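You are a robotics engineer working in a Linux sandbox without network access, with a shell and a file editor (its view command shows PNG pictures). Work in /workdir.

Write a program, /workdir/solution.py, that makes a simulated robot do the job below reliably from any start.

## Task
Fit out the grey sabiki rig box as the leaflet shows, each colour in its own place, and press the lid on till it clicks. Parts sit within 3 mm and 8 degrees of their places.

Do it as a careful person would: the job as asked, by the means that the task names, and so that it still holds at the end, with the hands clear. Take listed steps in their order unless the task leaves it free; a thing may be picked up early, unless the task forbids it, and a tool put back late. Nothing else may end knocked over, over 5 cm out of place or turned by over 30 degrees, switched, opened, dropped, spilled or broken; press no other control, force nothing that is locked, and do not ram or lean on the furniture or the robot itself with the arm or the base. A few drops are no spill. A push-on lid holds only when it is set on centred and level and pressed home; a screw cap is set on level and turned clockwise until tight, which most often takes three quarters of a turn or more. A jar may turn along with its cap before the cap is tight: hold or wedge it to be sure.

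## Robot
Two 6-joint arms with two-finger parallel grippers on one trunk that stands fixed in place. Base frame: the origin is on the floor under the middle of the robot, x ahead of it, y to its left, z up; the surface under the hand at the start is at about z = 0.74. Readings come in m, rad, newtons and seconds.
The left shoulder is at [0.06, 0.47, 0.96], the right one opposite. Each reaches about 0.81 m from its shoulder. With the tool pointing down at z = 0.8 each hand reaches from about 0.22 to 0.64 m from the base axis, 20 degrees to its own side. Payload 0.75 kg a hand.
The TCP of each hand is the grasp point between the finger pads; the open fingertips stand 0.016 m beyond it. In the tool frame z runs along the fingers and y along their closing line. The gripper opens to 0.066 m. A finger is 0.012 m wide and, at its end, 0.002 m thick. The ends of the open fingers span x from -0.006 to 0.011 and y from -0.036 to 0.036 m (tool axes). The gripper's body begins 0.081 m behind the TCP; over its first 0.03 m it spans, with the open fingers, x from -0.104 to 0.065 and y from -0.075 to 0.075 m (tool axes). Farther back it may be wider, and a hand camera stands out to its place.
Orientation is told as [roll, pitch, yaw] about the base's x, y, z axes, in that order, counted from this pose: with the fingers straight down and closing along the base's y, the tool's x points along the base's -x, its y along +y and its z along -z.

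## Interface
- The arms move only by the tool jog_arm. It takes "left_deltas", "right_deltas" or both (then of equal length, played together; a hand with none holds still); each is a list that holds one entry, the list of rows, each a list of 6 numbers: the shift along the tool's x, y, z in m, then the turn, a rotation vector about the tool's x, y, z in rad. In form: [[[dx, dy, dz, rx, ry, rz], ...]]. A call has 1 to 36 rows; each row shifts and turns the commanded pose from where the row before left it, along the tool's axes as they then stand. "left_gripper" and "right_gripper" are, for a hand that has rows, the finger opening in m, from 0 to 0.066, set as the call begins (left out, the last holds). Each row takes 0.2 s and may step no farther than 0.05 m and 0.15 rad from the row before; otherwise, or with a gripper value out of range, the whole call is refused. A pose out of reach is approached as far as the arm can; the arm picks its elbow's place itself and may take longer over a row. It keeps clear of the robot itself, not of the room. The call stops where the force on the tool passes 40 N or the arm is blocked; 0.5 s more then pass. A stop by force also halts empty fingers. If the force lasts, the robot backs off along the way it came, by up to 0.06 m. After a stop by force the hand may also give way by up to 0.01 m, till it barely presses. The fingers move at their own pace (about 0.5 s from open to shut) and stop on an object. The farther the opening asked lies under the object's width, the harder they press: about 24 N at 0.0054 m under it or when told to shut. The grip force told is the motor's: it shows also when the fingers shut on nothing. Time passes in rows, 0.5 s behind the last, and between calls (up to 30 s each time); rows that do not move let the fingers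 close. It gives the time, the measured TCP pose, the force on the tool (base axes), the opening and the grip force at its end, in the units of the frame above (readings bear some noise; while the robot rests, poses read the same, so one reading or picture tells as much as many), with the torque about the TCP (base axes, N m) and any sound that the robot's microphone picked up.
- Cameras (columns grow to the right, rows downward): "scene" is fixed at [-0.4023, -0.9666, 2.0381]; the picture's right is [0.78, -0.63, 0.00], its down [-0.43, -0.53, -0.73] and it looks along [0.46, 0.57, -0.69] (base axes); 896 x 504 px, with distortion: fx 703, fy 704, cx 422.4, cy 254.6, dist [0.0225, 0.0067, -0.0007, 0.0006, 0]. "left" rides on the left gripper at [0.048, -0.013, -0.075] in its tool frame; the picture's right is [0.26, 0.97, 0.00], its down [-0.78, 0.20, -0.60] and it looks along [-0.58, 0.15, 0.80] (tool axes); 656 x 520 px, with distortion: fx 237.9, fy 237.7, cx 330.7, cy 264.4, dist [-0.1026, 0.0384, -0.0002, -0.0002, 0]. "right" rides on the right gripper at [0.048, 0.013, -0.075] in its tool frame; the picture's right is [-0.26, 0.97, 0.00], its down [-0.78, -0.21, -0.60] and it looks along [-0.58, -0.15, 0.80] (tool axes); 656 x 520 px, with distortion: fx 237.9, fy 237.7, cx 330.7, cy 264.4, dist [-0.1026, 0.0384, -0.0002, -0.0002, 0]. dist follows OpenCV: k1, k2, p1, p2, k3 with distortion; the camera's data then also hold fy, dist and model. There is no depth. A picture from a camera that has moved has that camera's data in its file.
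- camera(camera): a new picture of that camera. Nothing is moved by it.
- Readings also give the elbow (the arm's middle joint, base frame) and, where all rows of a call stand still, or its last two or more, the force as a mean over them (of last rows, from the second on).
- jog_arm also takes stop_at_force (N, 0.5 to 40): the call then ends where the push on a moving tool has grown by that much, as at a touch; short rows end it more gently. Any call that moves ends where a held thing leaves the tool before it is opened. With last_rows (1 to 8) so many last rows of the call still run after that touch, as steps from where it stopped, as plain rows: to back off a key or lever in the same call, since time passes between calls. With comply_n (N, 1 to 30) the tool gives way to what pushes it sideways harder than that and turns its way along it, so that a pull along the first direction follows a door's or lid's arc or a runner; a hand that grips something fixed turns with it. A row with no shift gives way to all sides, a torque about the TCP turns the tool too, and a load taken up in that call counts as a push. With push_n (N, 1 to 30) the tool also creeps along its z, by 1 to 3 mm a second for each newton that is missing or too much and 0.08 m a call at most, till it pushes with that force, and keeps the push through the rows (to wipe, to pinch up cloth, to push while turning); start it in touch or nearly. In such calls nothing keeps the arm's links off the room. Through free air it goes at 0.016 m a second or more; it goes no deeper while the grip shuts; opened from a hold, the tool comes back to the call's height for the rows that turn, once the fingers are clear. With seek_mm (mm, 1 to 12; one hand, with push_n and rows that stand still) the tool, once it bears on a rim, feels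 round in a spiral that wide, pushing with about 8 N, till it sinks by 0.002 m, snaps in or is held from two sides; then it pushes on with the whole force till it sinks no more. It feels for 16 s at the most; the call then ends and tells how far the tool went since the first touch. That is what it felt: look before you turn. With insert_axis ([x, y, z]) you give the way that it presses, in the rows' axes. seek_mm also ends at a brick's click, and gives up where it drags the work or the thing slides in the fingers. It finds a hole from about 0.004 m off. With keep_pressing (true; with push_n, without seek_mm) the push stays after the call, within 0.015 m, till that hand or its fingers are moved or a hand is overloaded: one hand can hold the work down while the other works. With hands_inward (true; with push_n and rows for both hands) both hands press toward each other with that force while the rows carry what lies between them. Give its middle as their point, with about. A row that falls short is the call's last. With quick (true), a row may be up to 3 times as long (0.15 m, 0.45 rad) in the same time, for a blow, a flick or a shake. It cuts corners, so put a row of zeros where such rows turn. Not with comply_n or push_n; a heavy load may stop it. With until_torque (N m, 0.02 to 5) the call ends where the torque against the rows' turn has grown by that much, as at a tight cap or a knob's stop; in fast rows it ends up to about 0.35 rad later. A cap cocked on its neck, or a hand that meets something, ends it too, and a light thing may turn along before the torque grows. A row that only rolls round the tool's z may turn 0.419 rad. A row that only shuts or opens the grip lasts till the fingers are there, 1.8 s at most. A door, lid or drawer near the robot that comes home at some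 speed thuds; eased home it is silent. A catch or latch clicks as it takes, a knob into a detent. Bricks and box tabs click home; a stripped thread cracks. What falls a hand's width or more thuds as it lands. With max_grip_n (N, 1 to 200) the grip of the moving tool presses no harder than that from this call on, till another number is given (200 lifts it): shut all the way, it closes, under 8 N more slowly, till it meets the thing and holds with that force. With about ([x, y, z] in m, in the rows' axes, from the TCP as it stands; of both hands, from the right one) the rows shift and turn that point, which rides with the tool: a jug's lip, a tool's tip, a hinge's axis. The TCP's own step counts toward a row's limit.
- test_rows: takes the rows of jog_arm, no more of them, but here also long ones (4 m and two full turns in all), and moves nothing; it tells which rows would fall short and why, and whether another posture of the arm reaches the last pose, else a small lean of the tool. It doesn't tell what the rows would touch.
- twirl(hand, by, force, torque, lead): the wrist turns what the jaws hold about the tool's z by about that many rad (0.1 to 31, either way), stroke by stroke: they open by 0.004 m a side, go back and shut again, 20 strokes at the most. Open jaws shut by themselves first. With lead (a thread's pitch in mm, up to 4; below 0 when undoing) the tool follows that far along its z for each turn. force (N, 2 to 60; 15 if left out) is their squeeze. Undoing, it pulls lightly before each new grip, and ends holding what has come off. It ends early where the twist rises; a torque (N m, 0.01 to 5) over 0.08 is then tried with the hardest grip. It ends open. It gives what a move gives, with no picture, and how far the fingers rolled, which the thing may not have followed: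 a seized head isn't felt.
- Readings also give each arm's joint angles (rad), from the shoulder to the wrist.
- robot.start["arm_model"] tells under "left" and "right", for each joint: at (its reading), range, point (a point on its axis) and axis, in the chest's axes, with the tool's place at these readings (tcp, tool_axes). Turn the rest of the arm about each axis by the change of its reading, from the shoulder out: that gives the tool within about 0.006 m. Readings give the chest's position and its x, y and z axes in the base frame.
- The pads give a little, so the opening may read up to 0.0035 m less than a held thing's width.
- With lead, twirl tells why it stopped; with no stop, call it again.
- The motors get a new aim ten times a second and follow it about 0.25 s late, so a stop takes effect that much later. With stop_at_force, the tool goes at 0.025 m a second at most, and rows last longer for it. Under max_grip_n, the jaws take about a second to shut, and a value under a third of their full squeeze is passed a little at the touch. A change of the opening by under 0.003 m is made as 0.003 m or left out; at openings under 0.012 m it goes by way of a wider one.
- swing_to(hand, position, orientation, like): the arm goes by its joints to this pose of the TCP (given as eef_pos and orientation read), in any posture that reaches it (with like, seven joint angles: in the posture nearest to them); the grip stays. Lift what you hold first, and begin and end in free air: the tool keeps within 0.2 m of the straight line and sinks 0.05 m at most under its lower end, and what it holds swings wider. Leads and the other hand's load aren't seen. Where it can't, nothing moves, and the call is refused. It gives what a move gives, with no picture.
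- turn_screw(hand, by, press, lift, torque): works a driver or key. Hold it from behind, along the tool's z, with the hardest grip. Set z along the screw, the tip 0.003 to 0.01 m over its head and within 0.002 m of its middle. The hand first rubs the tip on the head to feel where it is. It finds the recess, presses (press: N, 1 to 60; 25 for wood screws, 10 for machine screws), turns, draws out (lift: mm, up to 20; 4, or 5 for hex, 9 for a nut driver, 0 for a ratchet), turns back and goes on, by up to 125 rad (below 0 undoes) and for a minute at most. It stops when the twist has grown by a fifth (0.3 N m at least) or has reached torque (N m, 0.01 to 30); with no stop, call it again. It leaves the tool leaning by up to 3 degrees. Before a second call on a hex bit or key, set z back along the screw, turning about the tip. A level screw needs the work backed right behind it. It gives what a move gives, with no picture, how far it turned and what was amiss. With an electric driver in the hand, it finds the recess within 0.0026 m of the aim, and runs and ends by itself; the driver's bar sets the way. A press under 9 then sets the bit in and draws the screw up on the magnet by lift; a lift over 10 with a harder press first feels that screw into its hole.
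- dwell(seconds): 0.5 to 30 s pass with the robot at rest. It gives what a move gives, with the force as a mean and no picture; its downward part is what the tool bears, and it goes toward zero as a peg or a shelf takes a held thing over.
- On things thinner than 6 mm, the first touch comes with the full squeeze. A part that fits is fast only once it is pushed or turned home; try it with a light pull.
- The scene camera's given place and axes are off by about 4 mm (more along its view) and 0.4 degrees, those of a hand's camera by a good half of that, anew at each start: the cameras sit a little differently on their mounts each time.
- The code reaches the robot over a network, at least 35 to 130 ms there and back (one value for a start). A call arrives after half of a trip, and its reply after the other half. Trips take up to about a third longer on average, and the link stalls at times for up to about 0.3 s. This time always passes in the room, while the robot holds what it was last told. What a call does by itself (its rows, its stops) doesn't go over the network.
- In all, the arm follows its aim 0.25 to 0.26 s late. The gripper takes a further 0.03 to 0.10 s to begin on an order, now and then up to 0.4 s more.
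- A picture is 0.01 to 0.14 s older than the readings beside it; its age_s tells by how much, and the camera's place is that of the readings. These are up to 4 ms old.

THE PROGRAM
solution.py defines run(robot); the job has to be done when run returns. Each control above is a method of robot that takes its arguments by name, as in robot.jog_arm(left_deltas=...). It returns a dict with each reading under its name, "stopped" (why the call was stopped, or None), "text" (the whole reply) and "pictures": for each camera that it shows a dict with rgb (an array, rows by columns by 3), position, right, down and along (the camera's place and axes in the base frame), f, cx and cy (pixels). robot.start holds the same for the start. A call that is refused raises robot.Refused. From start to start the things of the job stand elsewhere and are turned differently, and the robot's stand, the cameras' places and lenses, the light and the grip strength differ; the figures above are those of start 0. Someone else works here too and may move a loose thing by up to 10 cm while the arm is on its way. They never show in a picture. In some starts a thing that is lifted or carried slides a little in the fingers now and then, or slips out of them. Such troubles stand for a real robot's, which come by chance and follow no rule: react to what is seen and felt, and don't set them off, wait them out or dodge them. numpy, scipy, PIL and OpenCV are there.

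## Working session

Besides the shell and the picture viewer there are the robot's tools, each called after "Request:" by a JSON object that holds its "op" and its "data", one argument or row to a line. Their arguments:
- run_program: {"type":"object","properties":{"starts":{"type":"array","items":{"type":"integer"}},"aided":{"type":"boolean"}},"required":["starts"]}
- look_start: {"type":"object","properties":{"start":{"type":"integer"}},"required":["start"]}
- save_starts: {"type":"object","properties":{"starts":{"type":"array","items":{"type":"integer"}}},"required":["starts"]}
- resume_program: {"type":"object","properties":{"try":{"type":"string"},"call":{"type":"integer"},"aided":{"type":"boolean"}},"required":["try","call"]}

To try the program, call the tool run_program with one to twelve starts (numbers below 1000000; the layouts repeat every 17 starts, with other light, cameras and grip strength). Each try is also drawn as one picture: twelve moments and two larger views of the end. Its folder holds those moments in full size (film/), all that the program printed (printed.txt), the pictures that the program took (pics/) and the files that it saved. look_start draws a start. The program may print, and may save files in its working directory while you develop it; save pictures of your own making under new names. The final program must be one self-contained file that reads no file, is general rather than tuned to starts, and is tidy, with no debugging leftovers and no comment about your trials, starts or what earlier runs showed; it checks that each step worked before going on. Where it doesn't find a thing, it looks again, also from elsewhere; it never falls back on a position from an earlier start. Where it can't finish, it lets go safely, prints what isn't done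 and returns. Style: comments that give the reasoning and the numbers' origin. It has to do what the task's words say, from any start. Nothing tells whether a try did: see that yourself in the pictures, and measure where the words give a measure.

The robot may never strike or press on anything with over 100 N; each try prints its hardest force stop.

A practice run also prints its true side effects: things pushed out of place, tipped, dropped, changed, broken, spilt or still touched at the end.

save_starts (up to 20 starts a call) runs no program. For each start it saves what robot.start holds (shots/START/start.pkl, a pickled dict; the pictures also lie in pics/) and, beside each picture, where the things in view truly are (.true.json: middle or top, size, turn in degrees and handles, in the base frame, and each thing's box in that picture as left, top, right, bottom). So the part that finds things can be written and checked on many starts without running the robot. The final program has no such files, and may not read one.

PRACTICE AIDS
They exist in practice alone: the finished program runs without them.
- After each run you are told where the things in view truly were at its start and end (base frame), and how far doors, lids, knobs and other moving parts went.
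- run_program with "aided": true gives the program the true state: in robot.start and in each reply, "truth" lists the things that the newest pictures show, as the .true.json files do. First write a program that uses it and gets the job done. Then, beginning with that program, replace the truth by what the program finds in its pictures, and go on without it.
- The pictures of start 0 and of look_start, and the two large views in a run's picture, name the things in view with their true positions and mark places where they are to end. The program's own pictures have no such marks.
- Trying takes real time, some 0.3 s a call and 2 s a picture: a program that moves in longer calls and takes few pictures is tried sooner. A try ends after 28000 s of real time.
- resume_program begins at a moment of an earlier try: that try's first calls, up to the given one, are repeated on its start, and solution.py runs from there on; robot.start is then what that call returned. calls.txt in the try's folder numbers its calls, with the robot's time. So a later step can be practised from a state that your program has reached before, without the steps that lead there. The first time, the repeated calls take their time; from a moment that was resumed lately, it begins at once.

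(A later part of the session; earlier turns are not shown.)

View /workdir/tmp/a.png

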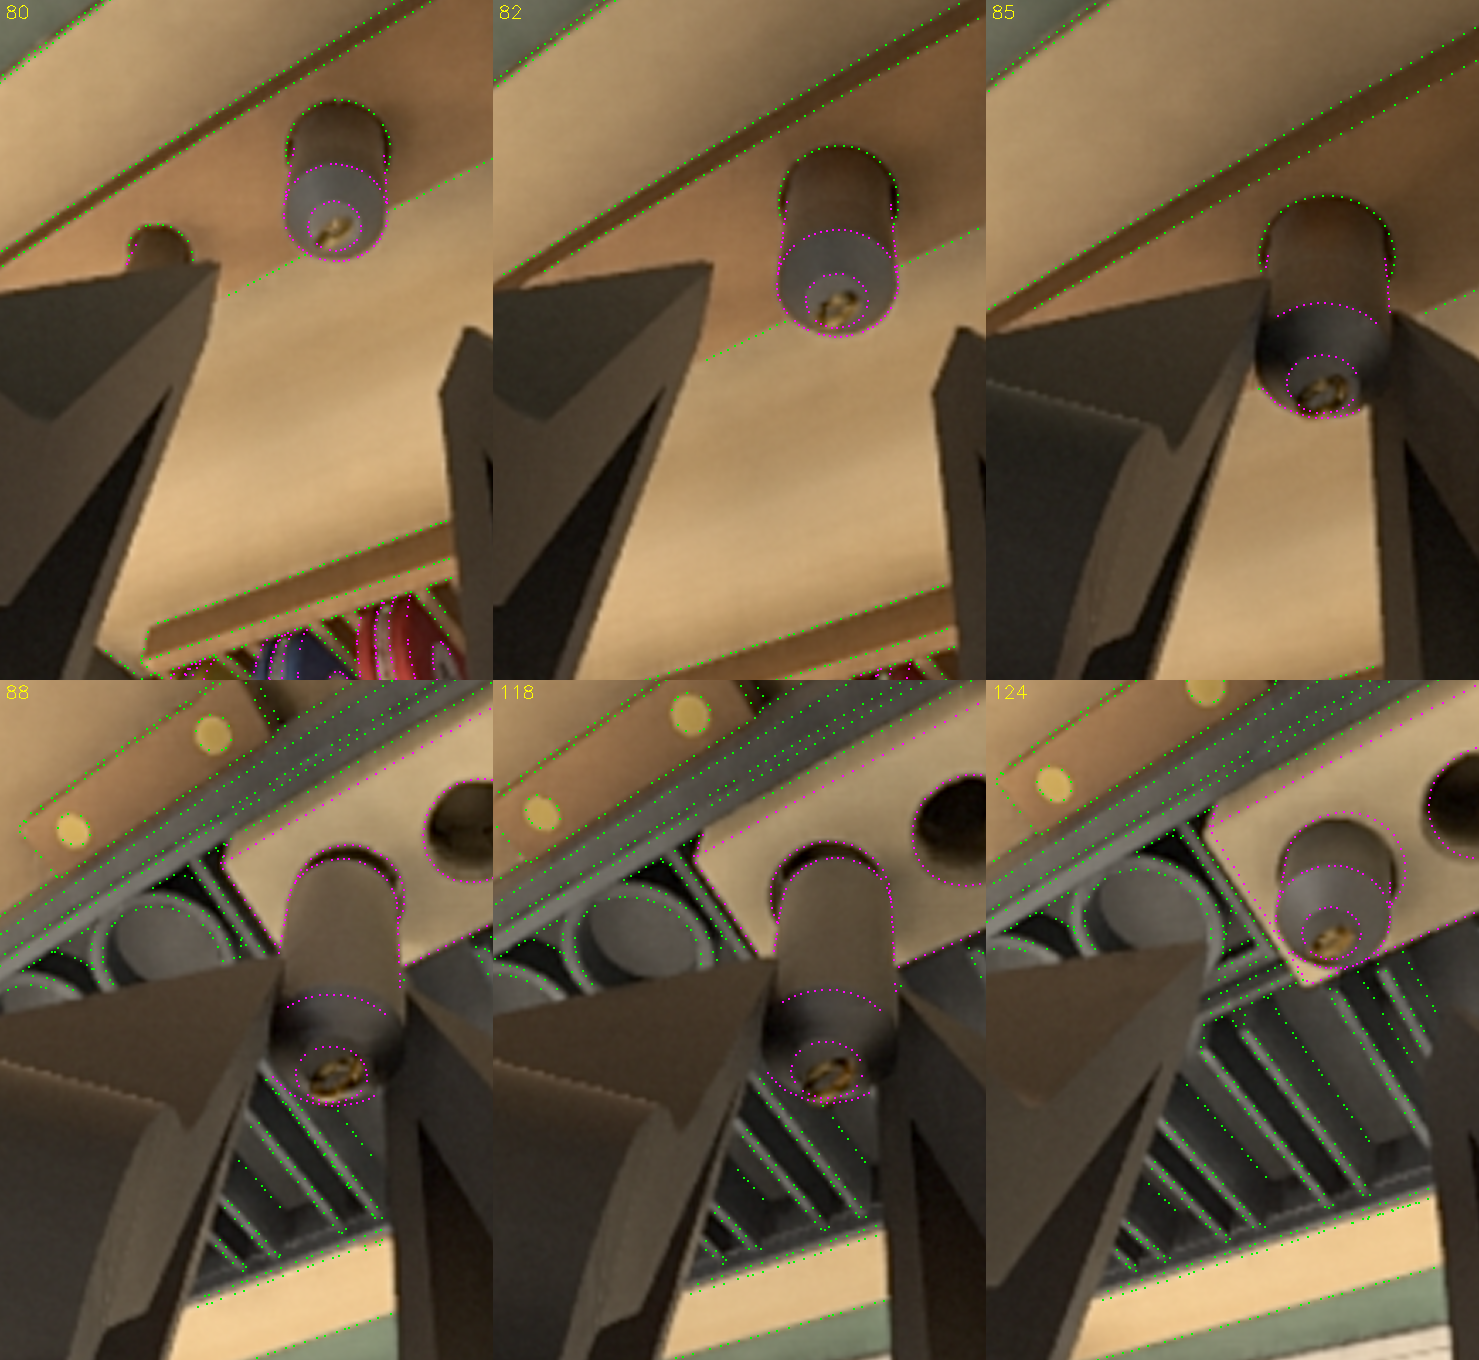

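```bash
cd /workdir && wc -l src/*.py dev/*.py && cat src/00* 2>/dev/null; cat src/10_geom.py src/20_vision.py
```

```text
   193 src/10_geom.py
   257 src/20_vision.py
    62 src/30_kit.py
   202 src/40_parts.py
   288 src/50_arm.py
   214 src/60_plan.py
    64 src/70_find.py
   195 src/80_bench.py
   199 src/85_work.py
    21 dev/armdata.py
     7 dev/build.py
    25 dev/cam.py
     7 dev/e1.py
    12 dev/e2.py
    26 dev/e3.py
    62 dev/fake.py
    52 dev/fitD.py
    53 dev/fitF.py
   104 dev/hooks.py
    32 dev/kin.py
    23 dev/lib.py
    74 dev/model0.py
    18 dev/ortho.py
    11 dev/ov.py
    19 dev/reg.py
    32 dev/show.py
    17 dev/util.py
  2269 total
import copy
import functools
import itertools

import cv2
import numpy as np
from scipy.optimize import linear_sum_assignment
from scipy.spatial.transform import Rotation

# ------------------------------------------------------------------ poses
# Lengths are millimetres and poses are 4 x 4 matrices throughout.

X, Y, Z = np.eye(3)
DEG = np.pi / 180


def unit(v):
    v = np.asarray(v, float)
    return v / np.maximum(np.linalg.norm(v, axis=-1, keepdims=True), 1e-12)


def rotation(vector):
    angle = np.linalg.norm(vector)
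    if angle < 1e-12:
        return np.eye(3)
    x, y, z = np.asarray(vector) / angle
    k = np.array([[0, -z, y], [z, 0, -x], [-y, x, 0]])
    return np.eye(3) + np.sin(angle) * k + (1 - np.cos(angle)) * k @ k


def rotvec(matrix):
    return Rotation.from_matrix(matrix[:3, :3]).as_rotvec()


def pose(position=(0, 0, 0), axes=np.eye(3)):
    result = np.eye(4)
    result[:3, :3], result[:3, 3] = axes, position
    return result


def turn(vector):
    return pose(axes=rotation(vector))


def inverse(t):
    return pose(-t[:3, :3].T @ t[:3, 3], t[:3, :3].T)


def carry(t, points):
    return np.asarray(points, float) @ t[:3, :3].T + t[:3, 3]


def squared_up(axes):
    u, _, vt = np.linalg.svd(axes)
    return u @ vt


def nudged(t, step):
    """The pose shifted by step[:3] and turned about its own origin by step[3:], both in outer axes."""
    return pose(t[:3, 3] + step[:3], rotation(step[3:]) @ t[:3, :3])


def difference(a, b):
    """The step that nudges pose b onto pose a."""
    return np.r_[a[:3, 3] - b[:3, 3], rotvec(a[:3, :3] @ b[:3, :3].T)]


def raised(t, height):
    return pose(t[:3, 3] + height * Z, t[:3, :3])


def spread(shift, angle, axes=np.eye(3), lever=np.zeros(3)):
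    """Covariance of a step from standard deviations (mm, degrees) along the given axes.

    The lever leads from the point that the turns are about to the origin of what is stepped.
    """
    root = np.kron(np.eye(2), axes[:3, :3])
    root[:3, 3:] = np.cross(axes[:3, :3].T, lever).T
    root = root * np.r_[np.broadcast_to(shift, 3), np.broadcast_to(angle, 3) * DEG]
    return root @ root.T


# ------------------------------------------------------------------ shapes

class Solid:
    """A convex solid lofted through rings of corners, with points strewn along its edges.

    The light comes from above: 'shade' is the share of a level face's brightness that an upright one shows.
    """

    SPACING = 1.5

    def __init__(self, rings, colour, smooth=False, drawn=True, shade=0.65):
        v = np.array(rings, float)
        k, n = v.shape[:2]
        w = np.roll(v, -1, 1)
        sides = np.cross(w[1:] - v[:-1], v[1:] - w[:-1]).reshape(-1, 3)
        caps = np.cross(v[[0, -1]], w[[0, -1]]).sum(1)
        normals = unit(np.vstack([sides, caps]))
        on_face = np.vstack([((v[1:] + w[1:] + v[:-1] + w[:-1]) / 4).reshape(-1, 3), v[[0, -1]].mean(1)])
        self.corners = v.reshape(-1, 3)
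        self.centre = self.corners.mean(0)
        self.radius = np.linalg.norm(self.corners - self.centre, axis=1).max()
        self.normals = normals * np.sign(((on_face - self.centre) * normals).sum(1))[:, None]
        self.offsets = (self.normals * on_face).sum(1)
        self.colour, self.drawn, self.shade = np.array(colour, float), drawn, shade

        side = np.arange((k - 1) * n).reshape(k - 1, n)
        layers = np.vstack([np.full(n, side.size), side, np.full(n, side.size + 1)])
        start = np.vstack([v.reshape(-1, 3), v[:-1].reshape(-1, 3)])
        run = np.vstack([w.reshape(-1, 3), v[1:].reshape(-1, 3)]) - start
        faces = np.array([np.r_[layers[:-1].ravel(), side.ravel()],
                          np.r_[layers[1:].ravel(), np.roll(side, 1, 1).ravel()]])
        # The facets of a round solid meet in edges that show only as its outline.
        sharp = np.r_[np.ones(k * n, bool), np.full(side.size, not smooth)]
        length = np.linalg.norm(run, axis=1)
        count = np.where(length < 0.3, 0, np.ceil(length / self.SPACING)).astype(int)
        edge = np.repeat(np.arange(len(run)), count)
        share = (np.arange(len(edge)) - np.repeat(np.cumsum(count) - count, count) + 0.5) / count[edge]
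        self.edge_points = start[edge] + share[:, None] * run[edge]
        self.edge_runs = run[edge] / count[edge, None]
        self.edge_normals = self.normals[faces[:, edge]]
        self.edge_sharp = sharp[edge]


def block(xs, ys, zs, colour, **options):
    ring = [(xs[0], ys[0]), (xs[1], ys[0]), (xs[1], ys[1]), (xs[0], ys[1])]
    return Solid([[(x, y, z) for x, y in ring] for z in zs], colour, **options)


def lathe(profile, colour, at=(0, 0), facets=32, **options):
    """A solid of revolution about z; the profile is a list of (radius, z)."""
    angles = np.arange(facets) * 2 * np.pi / facets
    grow = 2 / (1 + np.cos(np.pi / facets))      # the facets straddle the true circle
    return Solid([np.c_[at[0] + r * grow * np.cos(angles), at[1] + r * grow * np.sin(angles), np.full(facets, z)]
                  for r, z in profile], colour, smooth=True, **options)


def spot(radius, at, z, colour):
    """A round mark on a level face: a screw head, or the mouth of a hole."""
    return lathe([(radius, z - 1), (radius, z + 0.05)], colour, at, facets=24)


class Shape:
    """A rigid group of solids."""

    def __init__(self, solids):
        self.solids = solids
        drawn = [s for s in solids if s.drawn]
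        self.points = np.vstack([s.edge_points for s in drawn])
        self.runs = np.vstack([s.edge_runs for s in drawn])
        self.normals = np.concatenate([s.edge_normals for s in drawn], 1)
        self.sharp = np.concatenate([s.edge_sharp for s in drawn])
        self.lots = np.arange(len(self.points)) * 0.618034 % 1     # evenly spread, for thinning out
        self.centres = np.array([s.centre for s in solids])
        self.radii = np.array([s.radius for s in solids])
        self.corners = np.vstack([s.corners for s in solids])
        self.radius = np.linalg.norm(self.corners, axis=1).max()


class Body:
    """A shape at a pose."""

    def __init__(self, shape, where=np.eye(4)):
        self.shape, self.pose = shape, where


def cast(bodies, eye, rays):
    """Distance, shaded colour and body index of what each unit ray from the eye meets first."""
    depth = np.full(len(rays), np.inf)
    colour = np.tile(np.array(BACKGROUND, float), (len(rays), 1))
    owner = np.full(len(rays), -1)
    for index, body in enumerate(bodies):
        shape, origin, local = body.shape, carry(inverse(body.pose), eye), rays @ body.pose[:3, :3]
        toward = shape.centres - origin
        ahead = toward @ local.T
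        near = (ahead ** 2 >= ((toward ** 2).sum(1) - shape.radii ** 2)[:, None]) & (ahead > -shape.radii[:, None])
        for solid, candidates in zip(shape.solids, near):
            rows = np.flatnonzero(candidates)
            if not len(rows):
                continue
            slope = solid.normals @ local[rows].T
            reach = (solid.offsets - solid.normals @ origin)[:, None] / np.where(slope == 0, 1e-12, slope)
            entries = np.where(slope < 0, reach, -np.inf)
            entry = entries.max(0)
            hit = (entry > 0) & (entry < np.where(slope < 0, np.inf, reach).min(0)) & (entry < depth[rows])
            rows = rows[hit]
            up = solid.normals[entries[:, hit].argmax(0)] @ body.pose[2, :3]
            depth[rows], owner[rows] = entry[hit], index
            colour[rows] = solid.colour * (solid.shade + (1 - solid.shade) * up.clip(-0.2, 1))[:, None]
    return depth, colour, owner


# ------------------------------------------------------------------ pictures

class View:
    """A picture with its lens and the pose of its camera (columns: right, down, along)."""

    def __init__(self, picture):
        self.rgb = np.asarray(picture["rgb"])[:, :, :3].astype(np.float32)
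        self.size = np.array(self.rgb.shape[1::-1])
        self.focal = np.array([picture["f"], picture.get("fy", picture["f"])])
        self.middle = np.array([picture["cx"], picture["cy"]])
        self.lens = np.array(picture.get("dist", np.zeros(5)), float)
        axes = np.array([picture["right"], picture["down"], picture["along"]], float).T
        self.told = pose(1000 * np.array(picture["position"]), squared_up(axes))
        self.pose = self.told
        self.hand = []          # the bodies that ride with the camera and hide part of its picture

    @property
    def eye(self):
        return self.pose[:3, 3]

    def _distort(self, flat):
        k1, k2, p1, p2, k3 = self.lens
        x, y = flat[..., 0], flat[..., 1]
        r = x * x + y * y
        gain = 1 + r * (k1 + r * (k2 + r * k3))
        return np.stack([x * gain + 2 * p1 * x * y + p2 * (r + 2 * x * x),
                         y * gain + p1 * (r + 2 * y * y) + 2 * p2 * x * y], -1)

    def pixels(self, points):
        local = (points - self.eye) @ self.pose[:3, :3]
        return self._distort(local[..., :2] / np.maximum(local[..., 2:], 1.0)) * self.focal + self.middle

    def rays(self, pixels):
        seen = (np.asarray(pixels, float) - self.middle) / self.focal
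        flat = seen.copy()
        for _ in range(12):
            flat += 0.8 * (seen - self._distort(flat))
        return unit(np.concatenate([flat, np.ones_like(flat[..., :1])], -1) @ self.pose[:3, :3].T)

    def at_height(self, pixels, z):
        rays = self.rays(pixels)
        return self.eye + rays * (z - self.eye[2]) / np.minimum(rays[..., 2:], -1e-6)

    def shows(self, pixels, margin=3):
        return ((pixels > margin) & (pixels < self.size - 1 - margin)).all(-1)

    def colours(self, pixels):
        return lookup(self.rgb, pixels)

    @functools.lru_cache(maxsize=5)
    def slopes(self, blur):
        """Gradients in x and y of the blurred picture, and that picture."""
        soft = cv2.GaussianBlur(self.rgb, (0, 0), blur)
        return cv2.Sobel(soft, -1, 1, 0, scale=0.125), cv2.Sobel(soft, -1, 0, 1, scale=0.125), soft


def lookup(image, pixels):
    """Bilinear samples of an image at pixel positions of any shape."""
    pixels = np.asarray(pixels, np.float32)
    flat = pixels.reshape(-1, 2)
    padded = np.zeros((len(flat) // 512 * 512 + 512, 2), np.float32)
    padded[:len(flat)] = flat
    found = cv2.remap(image, padded.reshape(-1, 512, 2), None, cv2.INTER_LINEAR, borderMode=cv2.BORDER_REPLICATE)
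    return found.reshape(len(padded), -1)[:len(flat)].reshape(pixels.shape[:-1] + image.shape[2:])


DARK = 12.0     # grey levels added before ratios are taken, so that grain in the shadows is no edge


class Edges:
    """The visible edge points of some bodies, each with the change of colour expected across it.

    Colour changes are ratios, so they hold under any brightness and colour cast. With 'shadow',
    either side may also lie in a shadow that deep (a logarithm), such as the hand casts on a part.
    """

    def __init__(self, view, bodies, others, most=1200, side=1.2, shun=(), shadow=0.0):
        points, runs, lots, source = [], [], [], []
        for index, body in enumerate(bodies):
            shape = body.shape
            facing = ((carry(inverse(body.pose), view.eye) - shape.points) * shape.normals).sum(-1) > 0
            rows = np.flatnonzero((facing[0] != facing[1]) | (facing[0] & shape.sharp))
            points.append(carry(body.pose, shape.points[rows]))
            runs.append(shape.runs[rows] @ body.pose[:3, :3].T)
            lots.append(shape.lots[rows])
            source.append(np.c_[np.full(len(rows), index), rows])
        points, runs, lots, source = map(np.concatenate, (points, runs, lots, source))
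        pixels = view.pixels(points)
        along = view.pixels(points + runs) - pixels
        length = np.linalg.norm(along, axis=1)
        inside = view.shows(pixels) & ((points - view.eye) @ view.pose[:3, 2] > 10)
        # About one point in 2 px is all that holds news; about half of those picked turn out hidden.
        pitch = max(2.0, np.minimum(length[inside], 8).sum() / (2 * most))
        rows = np.flatnonzero(inside & (lots < length / pitch))
        everything = list(bodies) + list(others) + list(shun)
        distance = np.linalg.norm(points[rows] - view.eye, axis=1)
        rows = rows[cast(everything, view.eye, unit(points[rows] - view.eye))[0] > distance - 0.4]
        across = unit(along[rows])[:, ::-1] * [1, -1]
        _, colour, _ = cast(everything, view.eye, view.rays(
            np.concatenate([pixels[rows] + side * across, pixels[rows] - side * across])))
        change = np.subtract(*np.split(np.log(colour + DARK), 2))
        size = np.linalg.norm(change, axis=1)
        keep = size > 0.12
        if shun:
            # Beside a finger the finger's own outline would be taken for the edge.
            probes = np.concatenate([pixels[rows] + (side + 3) * across, pixels[rows] - (side + 3) * across])
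            keep &= (cast(shun, view.eye, view.rays(probes))[2] < 0).reshape(2, -1).all(0)
        rows = rows[keep]
        self.points, self.runs, self.source = points[rows], runs[rows], source[rows]
        self.size = size[keep]
        changes = [unit(change[keep])] + [0.88 * unit(change[keep] + s * shadow) for s in (-1, 1) if shadow]
        self.changes = np.stack(changes, -1).astype(np.float32)

    def __len__(self):
        return len(self.points)

    def in_picture(self, view, motion, pivot):
        """Pixels, their derivatives by a step about the pivot, and the directions across the edges."""
        points = carry(motion, self.points)
        pixels = view.pixels(points)
        by_shift = np.stack([view.pixels(points + 0.1 * axis) - pixels for axis in (X, Y, Z)], -1) / 0.1
        by_turn = np.cross((points - pivot)[:, None], by_shift)
        across = unit(np.einsum("nij,nj->ni", by_shift, self.runs @ motion[:3, :3].T))[:, ::-1] * [1, -1]
        return pixels, np.concatenate([by_shift, by_turn], -1), across

    def response(self, view, pixels, across, blur):
        """How much the picture at pixels (points x trials x 2) looks like each edge, from 0 to 1, and the raw slope."""
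        gx, gy, soft = (lookup(image, pixels) for image in view.slopes(blur))
        nx, ny = across.T.astype(np.float32)[:, :, None, None]
        slope = gx * nx + gy * ny
        scale = 2.5 * np.hypot(blur, 0.8) / (soft + DARK)       # from the slope at a blurred step to its height
        height = slope * scale
        wanted = (height @ self.changes).max(-1)
        total = (height ** 2 + ((gy * nx - gx * ny) * scale) ** 2).sum(-1)
        # An edge of another direction or another colour change counts for little.
        strength = np.maximum(wanted, 0) ** 3 / (total + 1e-4)
        half = np.minimum(0.25 * self.size, 0.25)[:, None]
        return strength ** 2 / (strength ** 2 + half ** 2) * view.shows(pixels, 1), (slope @ self.changes).max(-1)

    def candidates(self, view, pixels, across, reach, blur):
        """Offsets (px) and strengths of the three best edges within reach across each point."""
        pitch = max(1.0, blur / 1.5)
        offsets = np.arange(-np.ceil(reach / pitch) - 1, np.ceil(reach / pitch) + 2) * pitch
        strength, slope = self.response(view, pixels[:, None] + offsets[:, None] * across[:, None], across, blur)
        before, here, after = slope[:, :-2], slope[:, 1:-1], slope[:, 2:]
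        strength = strength[:, 1:-1] * ((here > before) & (here >= after))
        place = offsets[1:-1] + 0.5 * pitch * (before - after) / np.minimum(before + after - 2 * here, -1e-6)
        best = np.argsort(-strength, axis=1)[:, :3]
        return np.take_along_axis(place, best, 1).clip(-99, 99), np.take_along_axis(strength, best, 1)


class Match:
    """Outcome of a fit: the pose, its covariance, and the share of the expected edges that was seen."""

    def __init__(self, where, cov, score, count):
        self.pose, self.cov, self.score, self.count = where, cov, score, count


def rough_steps(view, edges, pivot, cov, blurs, keep):
    """The best few steps from a random search within the covariance, narrowed down blur by blur."""
    random = np.random.default_rng(0)
    values, vectors = np.linalg.eigh(cov)
    root = vectors * np.sqrt(values.clip(0))
    pixels, slopes, across = edges.in_picture(view, np.eye(4), pivot)
    moves = (slopes @ root).astype(np.float32)
    sway = np.sqrt((moves ** 2).sum(1).mean(0)) + 1e-6          # px moved per standard deviation
    trials = random.normal(size=(900, 6))
    trials[0] = 0
    for blur in blurs:
        places = pixels[:, None].astype(np.float32) + (moves @ trials.T.astype(np.float32)).transpose(0, 2, 1)
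        score = edges.response(view, places, across, blur)[0].mean(0) - 0.004 * (trials ** 2).sum(1)
        ranked = trials[np.argsort(-score)]
        best = []
        for trial in ranked[:200]:
            if len(best) < 6 and all(np.linalg.norm((trial - b) * sway) > 1.5 * blur for b in best):
                best.append(trial)
        jitter = random.normal(size=(len(best), 60, 6)) * np.minimum(0.6 * blur / sway, 0.6)
        jitter[:, 0] = 0
        trials = (np.array(best)[:, None] + jitter).reshape(-1, 6)
    return [root @ b for b in best[:keep]]


def refine(view, edges, frame, step, cov, reaches, prior=None):
    """Fit the pose of a frame that carries the edges, starting a step away from it."""
    information = np.linalg.inv(cov)
    prior = frame if prior is None else prior
    now = nudged(frame, step)
    normal, score = information, 0.0
    if len(edges) < 8:
        return Match(now, cov, score, len(edges))
    for reach in reaches:
        pixels, slopes, across = edges.in_picture(view, now @ inverse(frame), now[:3, 3])
        jacobian = np.einsum("ni,nij->nj", across, slopes)
        place, strength = edges.candidates(view, pixels, across, reach, 0.8 if reach < 7 else 1.5)
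        off, step = difference(now, prior), np.zeros(6)
        for width in np.geomspace(reach / 2, max(reach / 5, 0.7), 6):
            miss = place - (jacobian @ step)[:, None]
            weight = strength * np.exp(-0.5 * (miss / width) ** 2)
            weight /= weight.sum(1, keepdims=True) + 0.25
            # Neighbouring points share their errors: together they count as 1 px each, not a fraction.
            scale = 1 / max(width, 1.0) ** 2
            normal = information + scale * jacobian.T @ (weight.sum(1)[:, None] * jacobian)
            step = np.linalg.solve(normal, scale * jacobian.T @ (weight * place).sum(1) - information @ off)
        score = (strength * np.exp(-0.5 * (place - (jacobian @ step)[:, None]) ** 2)).max(1).mean()
        now = nudged(now, step)
    return Match(now, np.linalg.inv(normal), score, len(edges))


def sway_px(view, edges, pivot, cov):
    """How far the edges may lie off in the picture (root mean square, px)."""
    slopes = edges.in_picture(view, np.eye(4), pivot)[1]
    return np.sqrt(np.einsum("nij,jk,nik->n", slopes, cov, slopes).mean())


def align(view, bodies, others, frame, cov, **options):
    """Match of the frame that carries the bodies; the bodies themselves are left where they are."""
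    edges = Edges(view, bodies, others, 500, **options)
    if len(edges) < 8:
        return Match(frame, cov, 0.0, 0)
    sway = sway_px(view, edges, frame[:3, 3], cov)
    steps = [np.zeros(6)]
    if sway > 3:
        blurs = [blur for blur in (8.0, 5.0, 3.0, 1.5) if blur < sway / 2.5] or [1.5]
        coarse = Edges(view, bodies, others, 200, side=max(blurs[0] / 1.5, 1.2), **options)
        if len(coarse) >= 8:
            steps += rough_steps(view, coarse, frame[:3, 3], cov, blurs + [1.5], 3)
    reaches = (8, 4) if sway > 3 else (5,)
    return max((refine(view, edges, frame, step, cov, reaches) for step in steps), key=lambda m: m.score)


def fit_body(view, body, others, cov, shun=(), shadow=0.6):
    """Match of one body near its pose."""
    rough = align(view, [body], others, body.pose, cov, shun=shun, shadow=shadow)
    edges = Edges(view, [Body(body.shape, rough.pose)], others, shun=shun, shadow=shadow)
    return refine(view, edges, rough.pose, np.zeros(6), cov, (4, 2.5), prior=body.pose)


def fit_camera(view, bodies, others, frame, cov, shun=()):
    """Correct the view's pose by bodies that are known to stand still.

    The camera rides on the frame, as do the shunned bodies (the fingers and what they hold);
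    all are moved. Returns the match of the frame.
    """
    def ride(world_motion):
        back = inverse(world_motion)
        view.pose = back @ view.pose
        for body in shun:
            body.pose = back @ body.pose
        return back

    now = ride(align(view, bodies, others, frame, cov, shun=shun).pose @ inverse(frame)) @ frame
    edges = Edges(view, bodies, others, 1500, shun=shun)
    match = refine(view, edges, now, np.zeros(6), cov, (4, 2.5), prior=now @ inverse(frame) @ now)
    match.pose = ride(match.pose @ inverse(now)) @ now
    return match
```

```bash
cd /workdir && cat src/30_kit.py src/40_parts.py
```

```text
# ------------------------------------------------------------------ the kit
# Kit axes: the origin lies on the board under the middle of the box, y runs along the box
# to the robot's left, z is up. Sizes were measured in close pictures of the kit; colours
# are those of a level face in plain light, and only their ratios count.

BACKGROUND, TABLE, BOARD = (150, 140, 130), (122, 137, 112), (218, 172, 118)
GREY, WOOD, BRASS, WHITE = (98, 96, 93), (165, 114, 70), (215, 175, 95), (240, 235, 225)

TABLE_Z, FLOOR_Z, SHOULDER_Z, LIP_Z = -18, 4, 18, 24
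BAY_X, DIVIDER_X, WINDER_X = -31.5, -11, 19.5       # the three rows of the box, front to back
SLOT_YS = range(90, -91, -30)
GROOVE_YS, RING_YS = (6, -71), (-16, -49)

# Where the board's holders keep the parts that are not loose.
STAND_X, STAND_YS = -15, range(151, 356, 34)
STRIP_X, STRIP_YS = -155, {8: 270, 7: 190, 6: 310, 5: 230}      # by the sinker's radius
CLIP_X, CLIP_YS = -140, (-20, -65)
RAIL_X, RAIL_Y = 80, -250


def kit_shape():
    """The table, the board with its holders, and the empty box."""
    solids = [block((-245, 500), (-900, 700), (-40, TABLE_Z), TABLE, drawn=False),
              block((-194.6, 104.4), (-379.3, 379.3), (TABLE_Z, 0), BOARD),
              block((-47, 47), (-108, 108), (0, FLOOR_Z), (62, 60, 58), drawn=False),
              block((STAND_X - 25, STAND_X + 25), (151, 355), (0, 0.1), (55, 42, 28), drawn=False),
              block((STRIP_X - 14.2, STRIP_X + 14.2), (170, 330), (0, 12), WOOD, shade=0.55)]
    solids += [spot(r + 1.3, (STRIP_X, y), 12, (50, 35, 25)) for r, y in STRIP_YS.items()]
    for y in RING_YS:
        solids += [lathe([(14.2, FLOOR_Z), (14.2, 14.5)], GREY, (BAY_X, y), shade=0.25),
                   spot(11.9, (BAY_X, y), 14.5, (45, 45, 44))]

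    def add(colour, xs, ys, zs):
        solids.append(block(xs, ys, zs, colour, shade=0.35 if colour == GREY else 0.5))

    for s in (-1, 1):
        def band(middle, near, far):
            return middle + s * near, middle + s * far

        for x, y, zs in ((53.5, 114.5, (0, SHOULDER_Z)), (50, 111, (SHOULDER_Z, LIP_Z))):
            add(GREY, band(0, 47, x), (-y, y), zs)
            add(GREY, (-x, x), band(0, 108, y), zs)
        add(GREY, (-47, -16), band(0, 105, 108), (FLOOR_Z, 16))
        add(GREY, band(DIVIDER_X, 2.9, 4.9), (-108, 108), (FLOOR_Z, 10))
        for y in SLOT_YS:
            add(GREY, (-6, 47), band(y, 8.9, 11), (FLOOR_Z, 20))
        for y in GROOVE_YS:
            add(GREY, (-47, -16), band(y, 2.9, 4.9), (FLOOR_Z, 16))
        add(WOOD, band(0, 54.4, 65.9), (-25, 25), (0, 9))
        add(WOOD, (-25, 25), band(0, 115.5, 127), (0, 9))
        for e in (-1, 1):
            add(GREY, band(DIVIDER_X, 2.9, 4.9), (e * 104, e * 108), (FLOOR_Z, LIP_Z))
            solids += [spot(3, (s * 60.1, e * 16), 9, BRASS), spot(3, (e * 16, s * 121.2), 9, BRASS)]
            add(WOOD, band(RAIL_X, 2.2, 8), (RAIL_Y + e * 65, RAIL_Y + e * 95), (0, 12))
        add(WOOD, band(STAND_X, 25.4, 33.1), (137.2, 369.4), (0, 13.8))
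        for y in STAND_YS:
            add(WOOD, (STAND_X - 25.4, STAND_X + 25.4), band(y, 9.4, 13.2), (0, 14))
        for y in CLIP_YS:
            add(WOOD, (CLIP_X - 17, CLIP_X + 17), band(y, 1.8, 8), (0, 12))
    return Shape(solids)


# ------------------------------------------------------------------ the parts
# A part's own axes have their origin in its middle and lie along the kit's once it is in place.

PAD = np.array([3.8, 0, 11])        # tool axes: the middle of a fingertip's last 10 mm
FULL_GRIP = 200


def spins(axis, count):
    return np.array([turn(axis * angle) for angle in np.arange(count) * 2 * np.pi / count])


def products(first, second):
    return (first[:, None] @ second).reshape(-1, 4, 4)


def step(x=0, y=0, z=0, about_x=0, about_y=0):
    return np.array([x, y, z, about_x * DEG, about_y * DEG, 0])


class Berth:
    """A pose to set a part down in, with the way there as steps from that pose.

    The steps in 'aims' are lined up by camera in free air; those in 'slides' may touch walls.
    """

    def __init__(self, where, depth, aims=None, slides=None):
        self.pose, self.depth = where, depth
        self.aims = aims or [step(z=depth + 2.5)]
        self.slides = slides or ([step(z=depth - 5)] if depth > 8 else [])

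    def at(self, where):
        return Berth(where, self.depth, self.aims, self.slides)


class Part(Body):
    """One thing of the kit: its shape, how it can be held and lie, and where it belongs."""

    def __init__(self, name, solids, berth, holds, turns=(), axis=None, homes=(), squeeze=FULL_GRIP, spare=0):
        super().__init__(Shape(solids), None)
        self.name, self.berth, self.axis, self.homes = name, berth, axis, list(homes)
        self.colour = solids[0].colour
        self.squeeze = squeeze          # N
        self.spare = spare              # mm it may be let fall when the fingers have no room at the very bottom
        self.relays = list(homes)       # where it can wait upright for another grip
        self.host = None                # the part that it sits in
        self.slack = 0.7                # mm it may be off when it enters its berth
        self.least_score = 0.3          # the share of its edges that has to show
        self.half = np.abs(self.shape.corners).max(0)

        # Twins are the turns that leave the part looking the same.
        flips = np.eye(4)[None]
        for flip in turns:
            flips = products(flips, spins(flip, 2))
        self.twins = flips if axis is None else products(flips, spins(axis, 24))
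        self.fine_twins = flips if axis is None else products(flips, spins(axis, 360))

        # A hold is a pad point, a closing line, a width and a cost; the hand may come from any side of it.
        grips = []
        for point, closing, _, _ in holds:
            first = pose(axes=np.c_[np.cross(Z, closing), closing, -Z] if closing[2] == 0 else np.c_[Y, Z, X])
            grips.append(pose(point) @ products(spins(closing, 48) @ first, spins(Z, 2)) @ pose(-PAD))
        self.grips = np.concatenate(grips)
        self.widths, self.grip_costs = np.repeat([hold[2:] for hold in holds], 96, axis=0).T

    @property
    def place(self):
        return self.berth.pose if self.host is None else self.host.pose @ self.berth.pose

    def twin_nearest(self, target, where):
        twins = target @ self.fine_twins
        return twins[np.einsum("nij,ij->n", twins[:, :3, :3], where[:3, :3]).argmax()]

    def error(self, where, target):
        """Distance (mm) and angle (degrees) from a target."""
        off = difference(where, self.twin_nearest(target, where))
        return np.linalg.norm(off[:3]), np.linalg.norm(off[3:]) / DEG

    def rests(self):
        """The poses in which it can lie on a level top at the origin, twins left out."""
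        found = []
        for vector in (0 * X, X, -X, Y, -Y, 2 * X):
            lying = turn(vector * np.pi / 2)
            up = lying[2, :3]
            footprint = np.sort(self.half[np.abs(up) < 0.5])
            height = -(self.shape.corners @ up).min()
            steady = footprint[0] > 0.2 * height and (height <= self.half.max() / 1.2 or up[2] > 0.5)
            if steady and not any((self.twins[:, :3, :3] @ up @ other[2, :3]).max() > 0.99 for other in found):
                found.append(raised(lying, height))
        return found


def plate(half, colour):
    return block(*[(-h, h) for h in half], colour)


def level(degrees):
    return np.array([np.cos(degrees * DEG), np.sin(degrees * DEG), 0])


# The rack and the short dividers have 0.6 mm of room along x. The box's front wall stands higher than
# the rib across from it, so they go down clear of that wall, are leant against it and slide down it.
def along_front_wall(where, clear, high):
    aims = [step(x=clear, z=z) for z in sorted({high, 22 + 2.5}, reverse=True)]
    return Berth(where, 22, aims, [step(x=clear, z=18.5), step(x=-1.8, z=16.5), step(x=-1.8, z=10), step(x=-1.8, z=4)])


HOLES = {8: -31.5, 7: -9.5, 6: 12.5, 5: 34.5}       # the rack's holes along its length, by the sinker's radius
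HOLE_DEPTH = 25


def make_rack():
    solids = [plate((14.9, 45.9, 15), (225, 198, 140))]
    solids += [spot(r + 0.9, (0, y), 15, (70, 55, 35)) for r, y in HOLES.items()]
    holds = [((0, y, z), X, 29.8, cost + abs(y) / 60) for y in (0, -15, 15) for z, cost in ((10.5, 0), (0, 0.5))]
    return Part("sinker rack", solids, along_front_wall(pose((BAY_X, 58, FLOOR_Z + 15)), 2.2, 24.5), holds, spare=4)


def make_sinker(radius, rack):
    solids = [lathe([(radius, -21.5), (radius, 12.5), (radius / 2, 16.5)], (105, 98, 95))]
    holds = [((0, 0, z), level(a), 2 * radius, cost) for a in range(0, 180, 15) for z, cost in ((8.5, 0), (0, 0.5))]
    berth = Berth(pose((0, HOLES[radius], 15 - HOLE_DEPTH + 21.5)), HOLE_DEPTH)
    sinker = Part(f"{2 * radius} mm sinker", solids, berth, holds, axis=Z, spare=4,
                  homes=[Berth(pose((STRIP_X, STRIP_YS[radius], 3 + 21.5)), 9)])
    sinker.host = rack
    return sinker


def make_long_divider():
    # Its length leaves 0.6 mm at each end. So it goes in tipped: the low end first, with room
    # to spare, and the other follows while the first is kept against its wall.
    berth = Berth(pose((DIVIDER_X, 0, FLOOR_Z + 16)), 22, [step(y=-1.8, z=28.5, about_x=-2.2)],
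                  [step(y=-1.8, z=21.5, about_x=-2.2), step(y=2.2, z=21.5, about_x=-2.2),
                   step(y=1.8, z=15), step(y=1, z=4)])
    holds = [((0, y, 9), X, 3, abs(y) / 60) for y in range(-60, 61, 15)]
    return Part("long divider", [plate((1.5, 107.4, 16), WHITE)], berth, holds, turns=(Z, X),
                homes=[Berth(pose((RAIL_X, RAIL_Y, 16)), 12)])


def make_short_divider(groove_y, clip_y):
    holds = [((0, 0, 12.5), Y, 3, 0), ((0, 0, 12.5), X, 29.8, 0.8)]
    return Part("short divider", [plate((14.9, 1.5, 17), WHITE)],
                along_front_wall(pose((BAY_X, groove_y, FLOOR_Z + 17)), 1.3, 35), holds, turns=(Z, X),
                homes=[Berth(pose((CLIP_X, clip_y, 17)), 12)], spare=7)


def make_carton():
    holds = [((0, 0, z), closing, width, cost) for closing, width in ((X, 28.4), (Y, 26.5))
             for z, cost in ((16.5, 0), (0, 0.3))] + [((0, 0, 0), Z, 48, 1)]
    return Part("snap carton", [plate((14.2, 13.25, 24), (135, 85, 60))], Berth(pose((BAY_X, -90.5, FLOOR_Z + 24)), 22),
                holds, turns=(Z,), squeeze=8)


def make_tube(name, colour, y):
    solids = [lathe([(10.5, -23.5), (10.5, 13.8)], colour), lathe([(11.1, 13.8), (11.1, 23.5)], colour)]
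    holds = [((0, 0, z), level(a), width, cost) for a in range(0, 180, 15)
             for z, width, cost in ((18, 22.2, 0), (0, 21, 0.3))] + [((0, 0, 0), Z, 47, 1)]
    return Part(f"{name} bead tube", solids, Berth(pose((BAY_X, y, FLOOR_Z + 23.5)), 12.5), holds, axis=Z, squeeze=15)


WINDERS = {"red": (190, 45, 40), "orange": (235, 115, 40), "yellow": (225, 190, 45), "green": (50, 135, 65),
           "teal": (25, 130, 130), "blue": (40, 85, 165), "purple": (115, 65, 160)}     # in the leaflet's order


def make_winder(name, slot_y):
    """A winder's own z is its axis, which lies along the box."""
    on_edge = rotation(X * np.pi / 2)
    solids = [lathe([(26.5, 2.2 * s), (26.5, 7.5 * s)], WINDERS[name], facets=48) for s in (-1, 1)]
    solids += [lathe([(25.9, -2.2), (25.9, 2.2)], (185, 180, 160)), lathe([(10.2, -7.55), (10.2, 7.55)], (215, 200, 180))]
    slots = {y: Berth(pose((WINDER_X, y, FLOOR_Z + 26.5), on_edge), 18) for y in SLOT_YS}
    holds = [(17 * level(a), Z, 15, 0) for a in range(0, 360, 30)]
    holds += [((0, 0, 0), level(a), 53, 1) for a in range(0, 180, 15)]
    winder = Part(f"{name} winder", solids, slots[slot_y], holds, turns=(X,), axis=Z,
                  homes=[Berth(pose((STAND_X, y, 26.2), on_edge), 14) for y in STAND_YS])
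    winder.relays += slots.values()
    return winder


def make_lid():
    solids = [block((-6.3, 6.3), (-39.4, 39.4), (23, 39), (95, 90, 88)), plate((53.4, 114.2, 23), (190, 165, 140))]
    holds = [((0, y, 32), X, 12.6, abs(y) / 40) for y in range(-30, 31, 10)]
    return Part("lid", solids, Berth(pose((0, 0, SHOULDER_Z + 23)), LIP_Z - SHOULDER_Z), holds, turns=(Z,))


def leaflet_steps():
    """The parts, in the groups and the order of the leaflet's steps 2 to 8."""
    rack = make_rack()
    return [[rack],
            [make_sinker(radius, rack) for radius in HOLES],
            [make_long_divider()],
            [make_short_divider(*ys) for ys in zip(GROOVE_YS, CLIP_YS)],
            [make_carton(), make_tube("pink", (240, 130, 155), RING_YS[1]), make_tube("green", (130, 205, 70), RING_YS[0])],
            # The far slots first: their winders change hands in a middle slot, which has to be free for that.
            [make_winder(*pair) for pair in zip(WINDERS, SLOT_YS)][::-1],
            [make_lid()]]


def easel_shape():
    """The leaflet: an A3 card that leans back by 29.5 degrees, with its lower edge at the origin."""
    rings = [[(x + dx, y, z) for dx, y in ((0, -210), (0, 210), (3, 210), (3, -210))] for x, z in ((0, 0), (149, 263))]
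    return Shape([Solid(rings, (250, 240, 225))])
```

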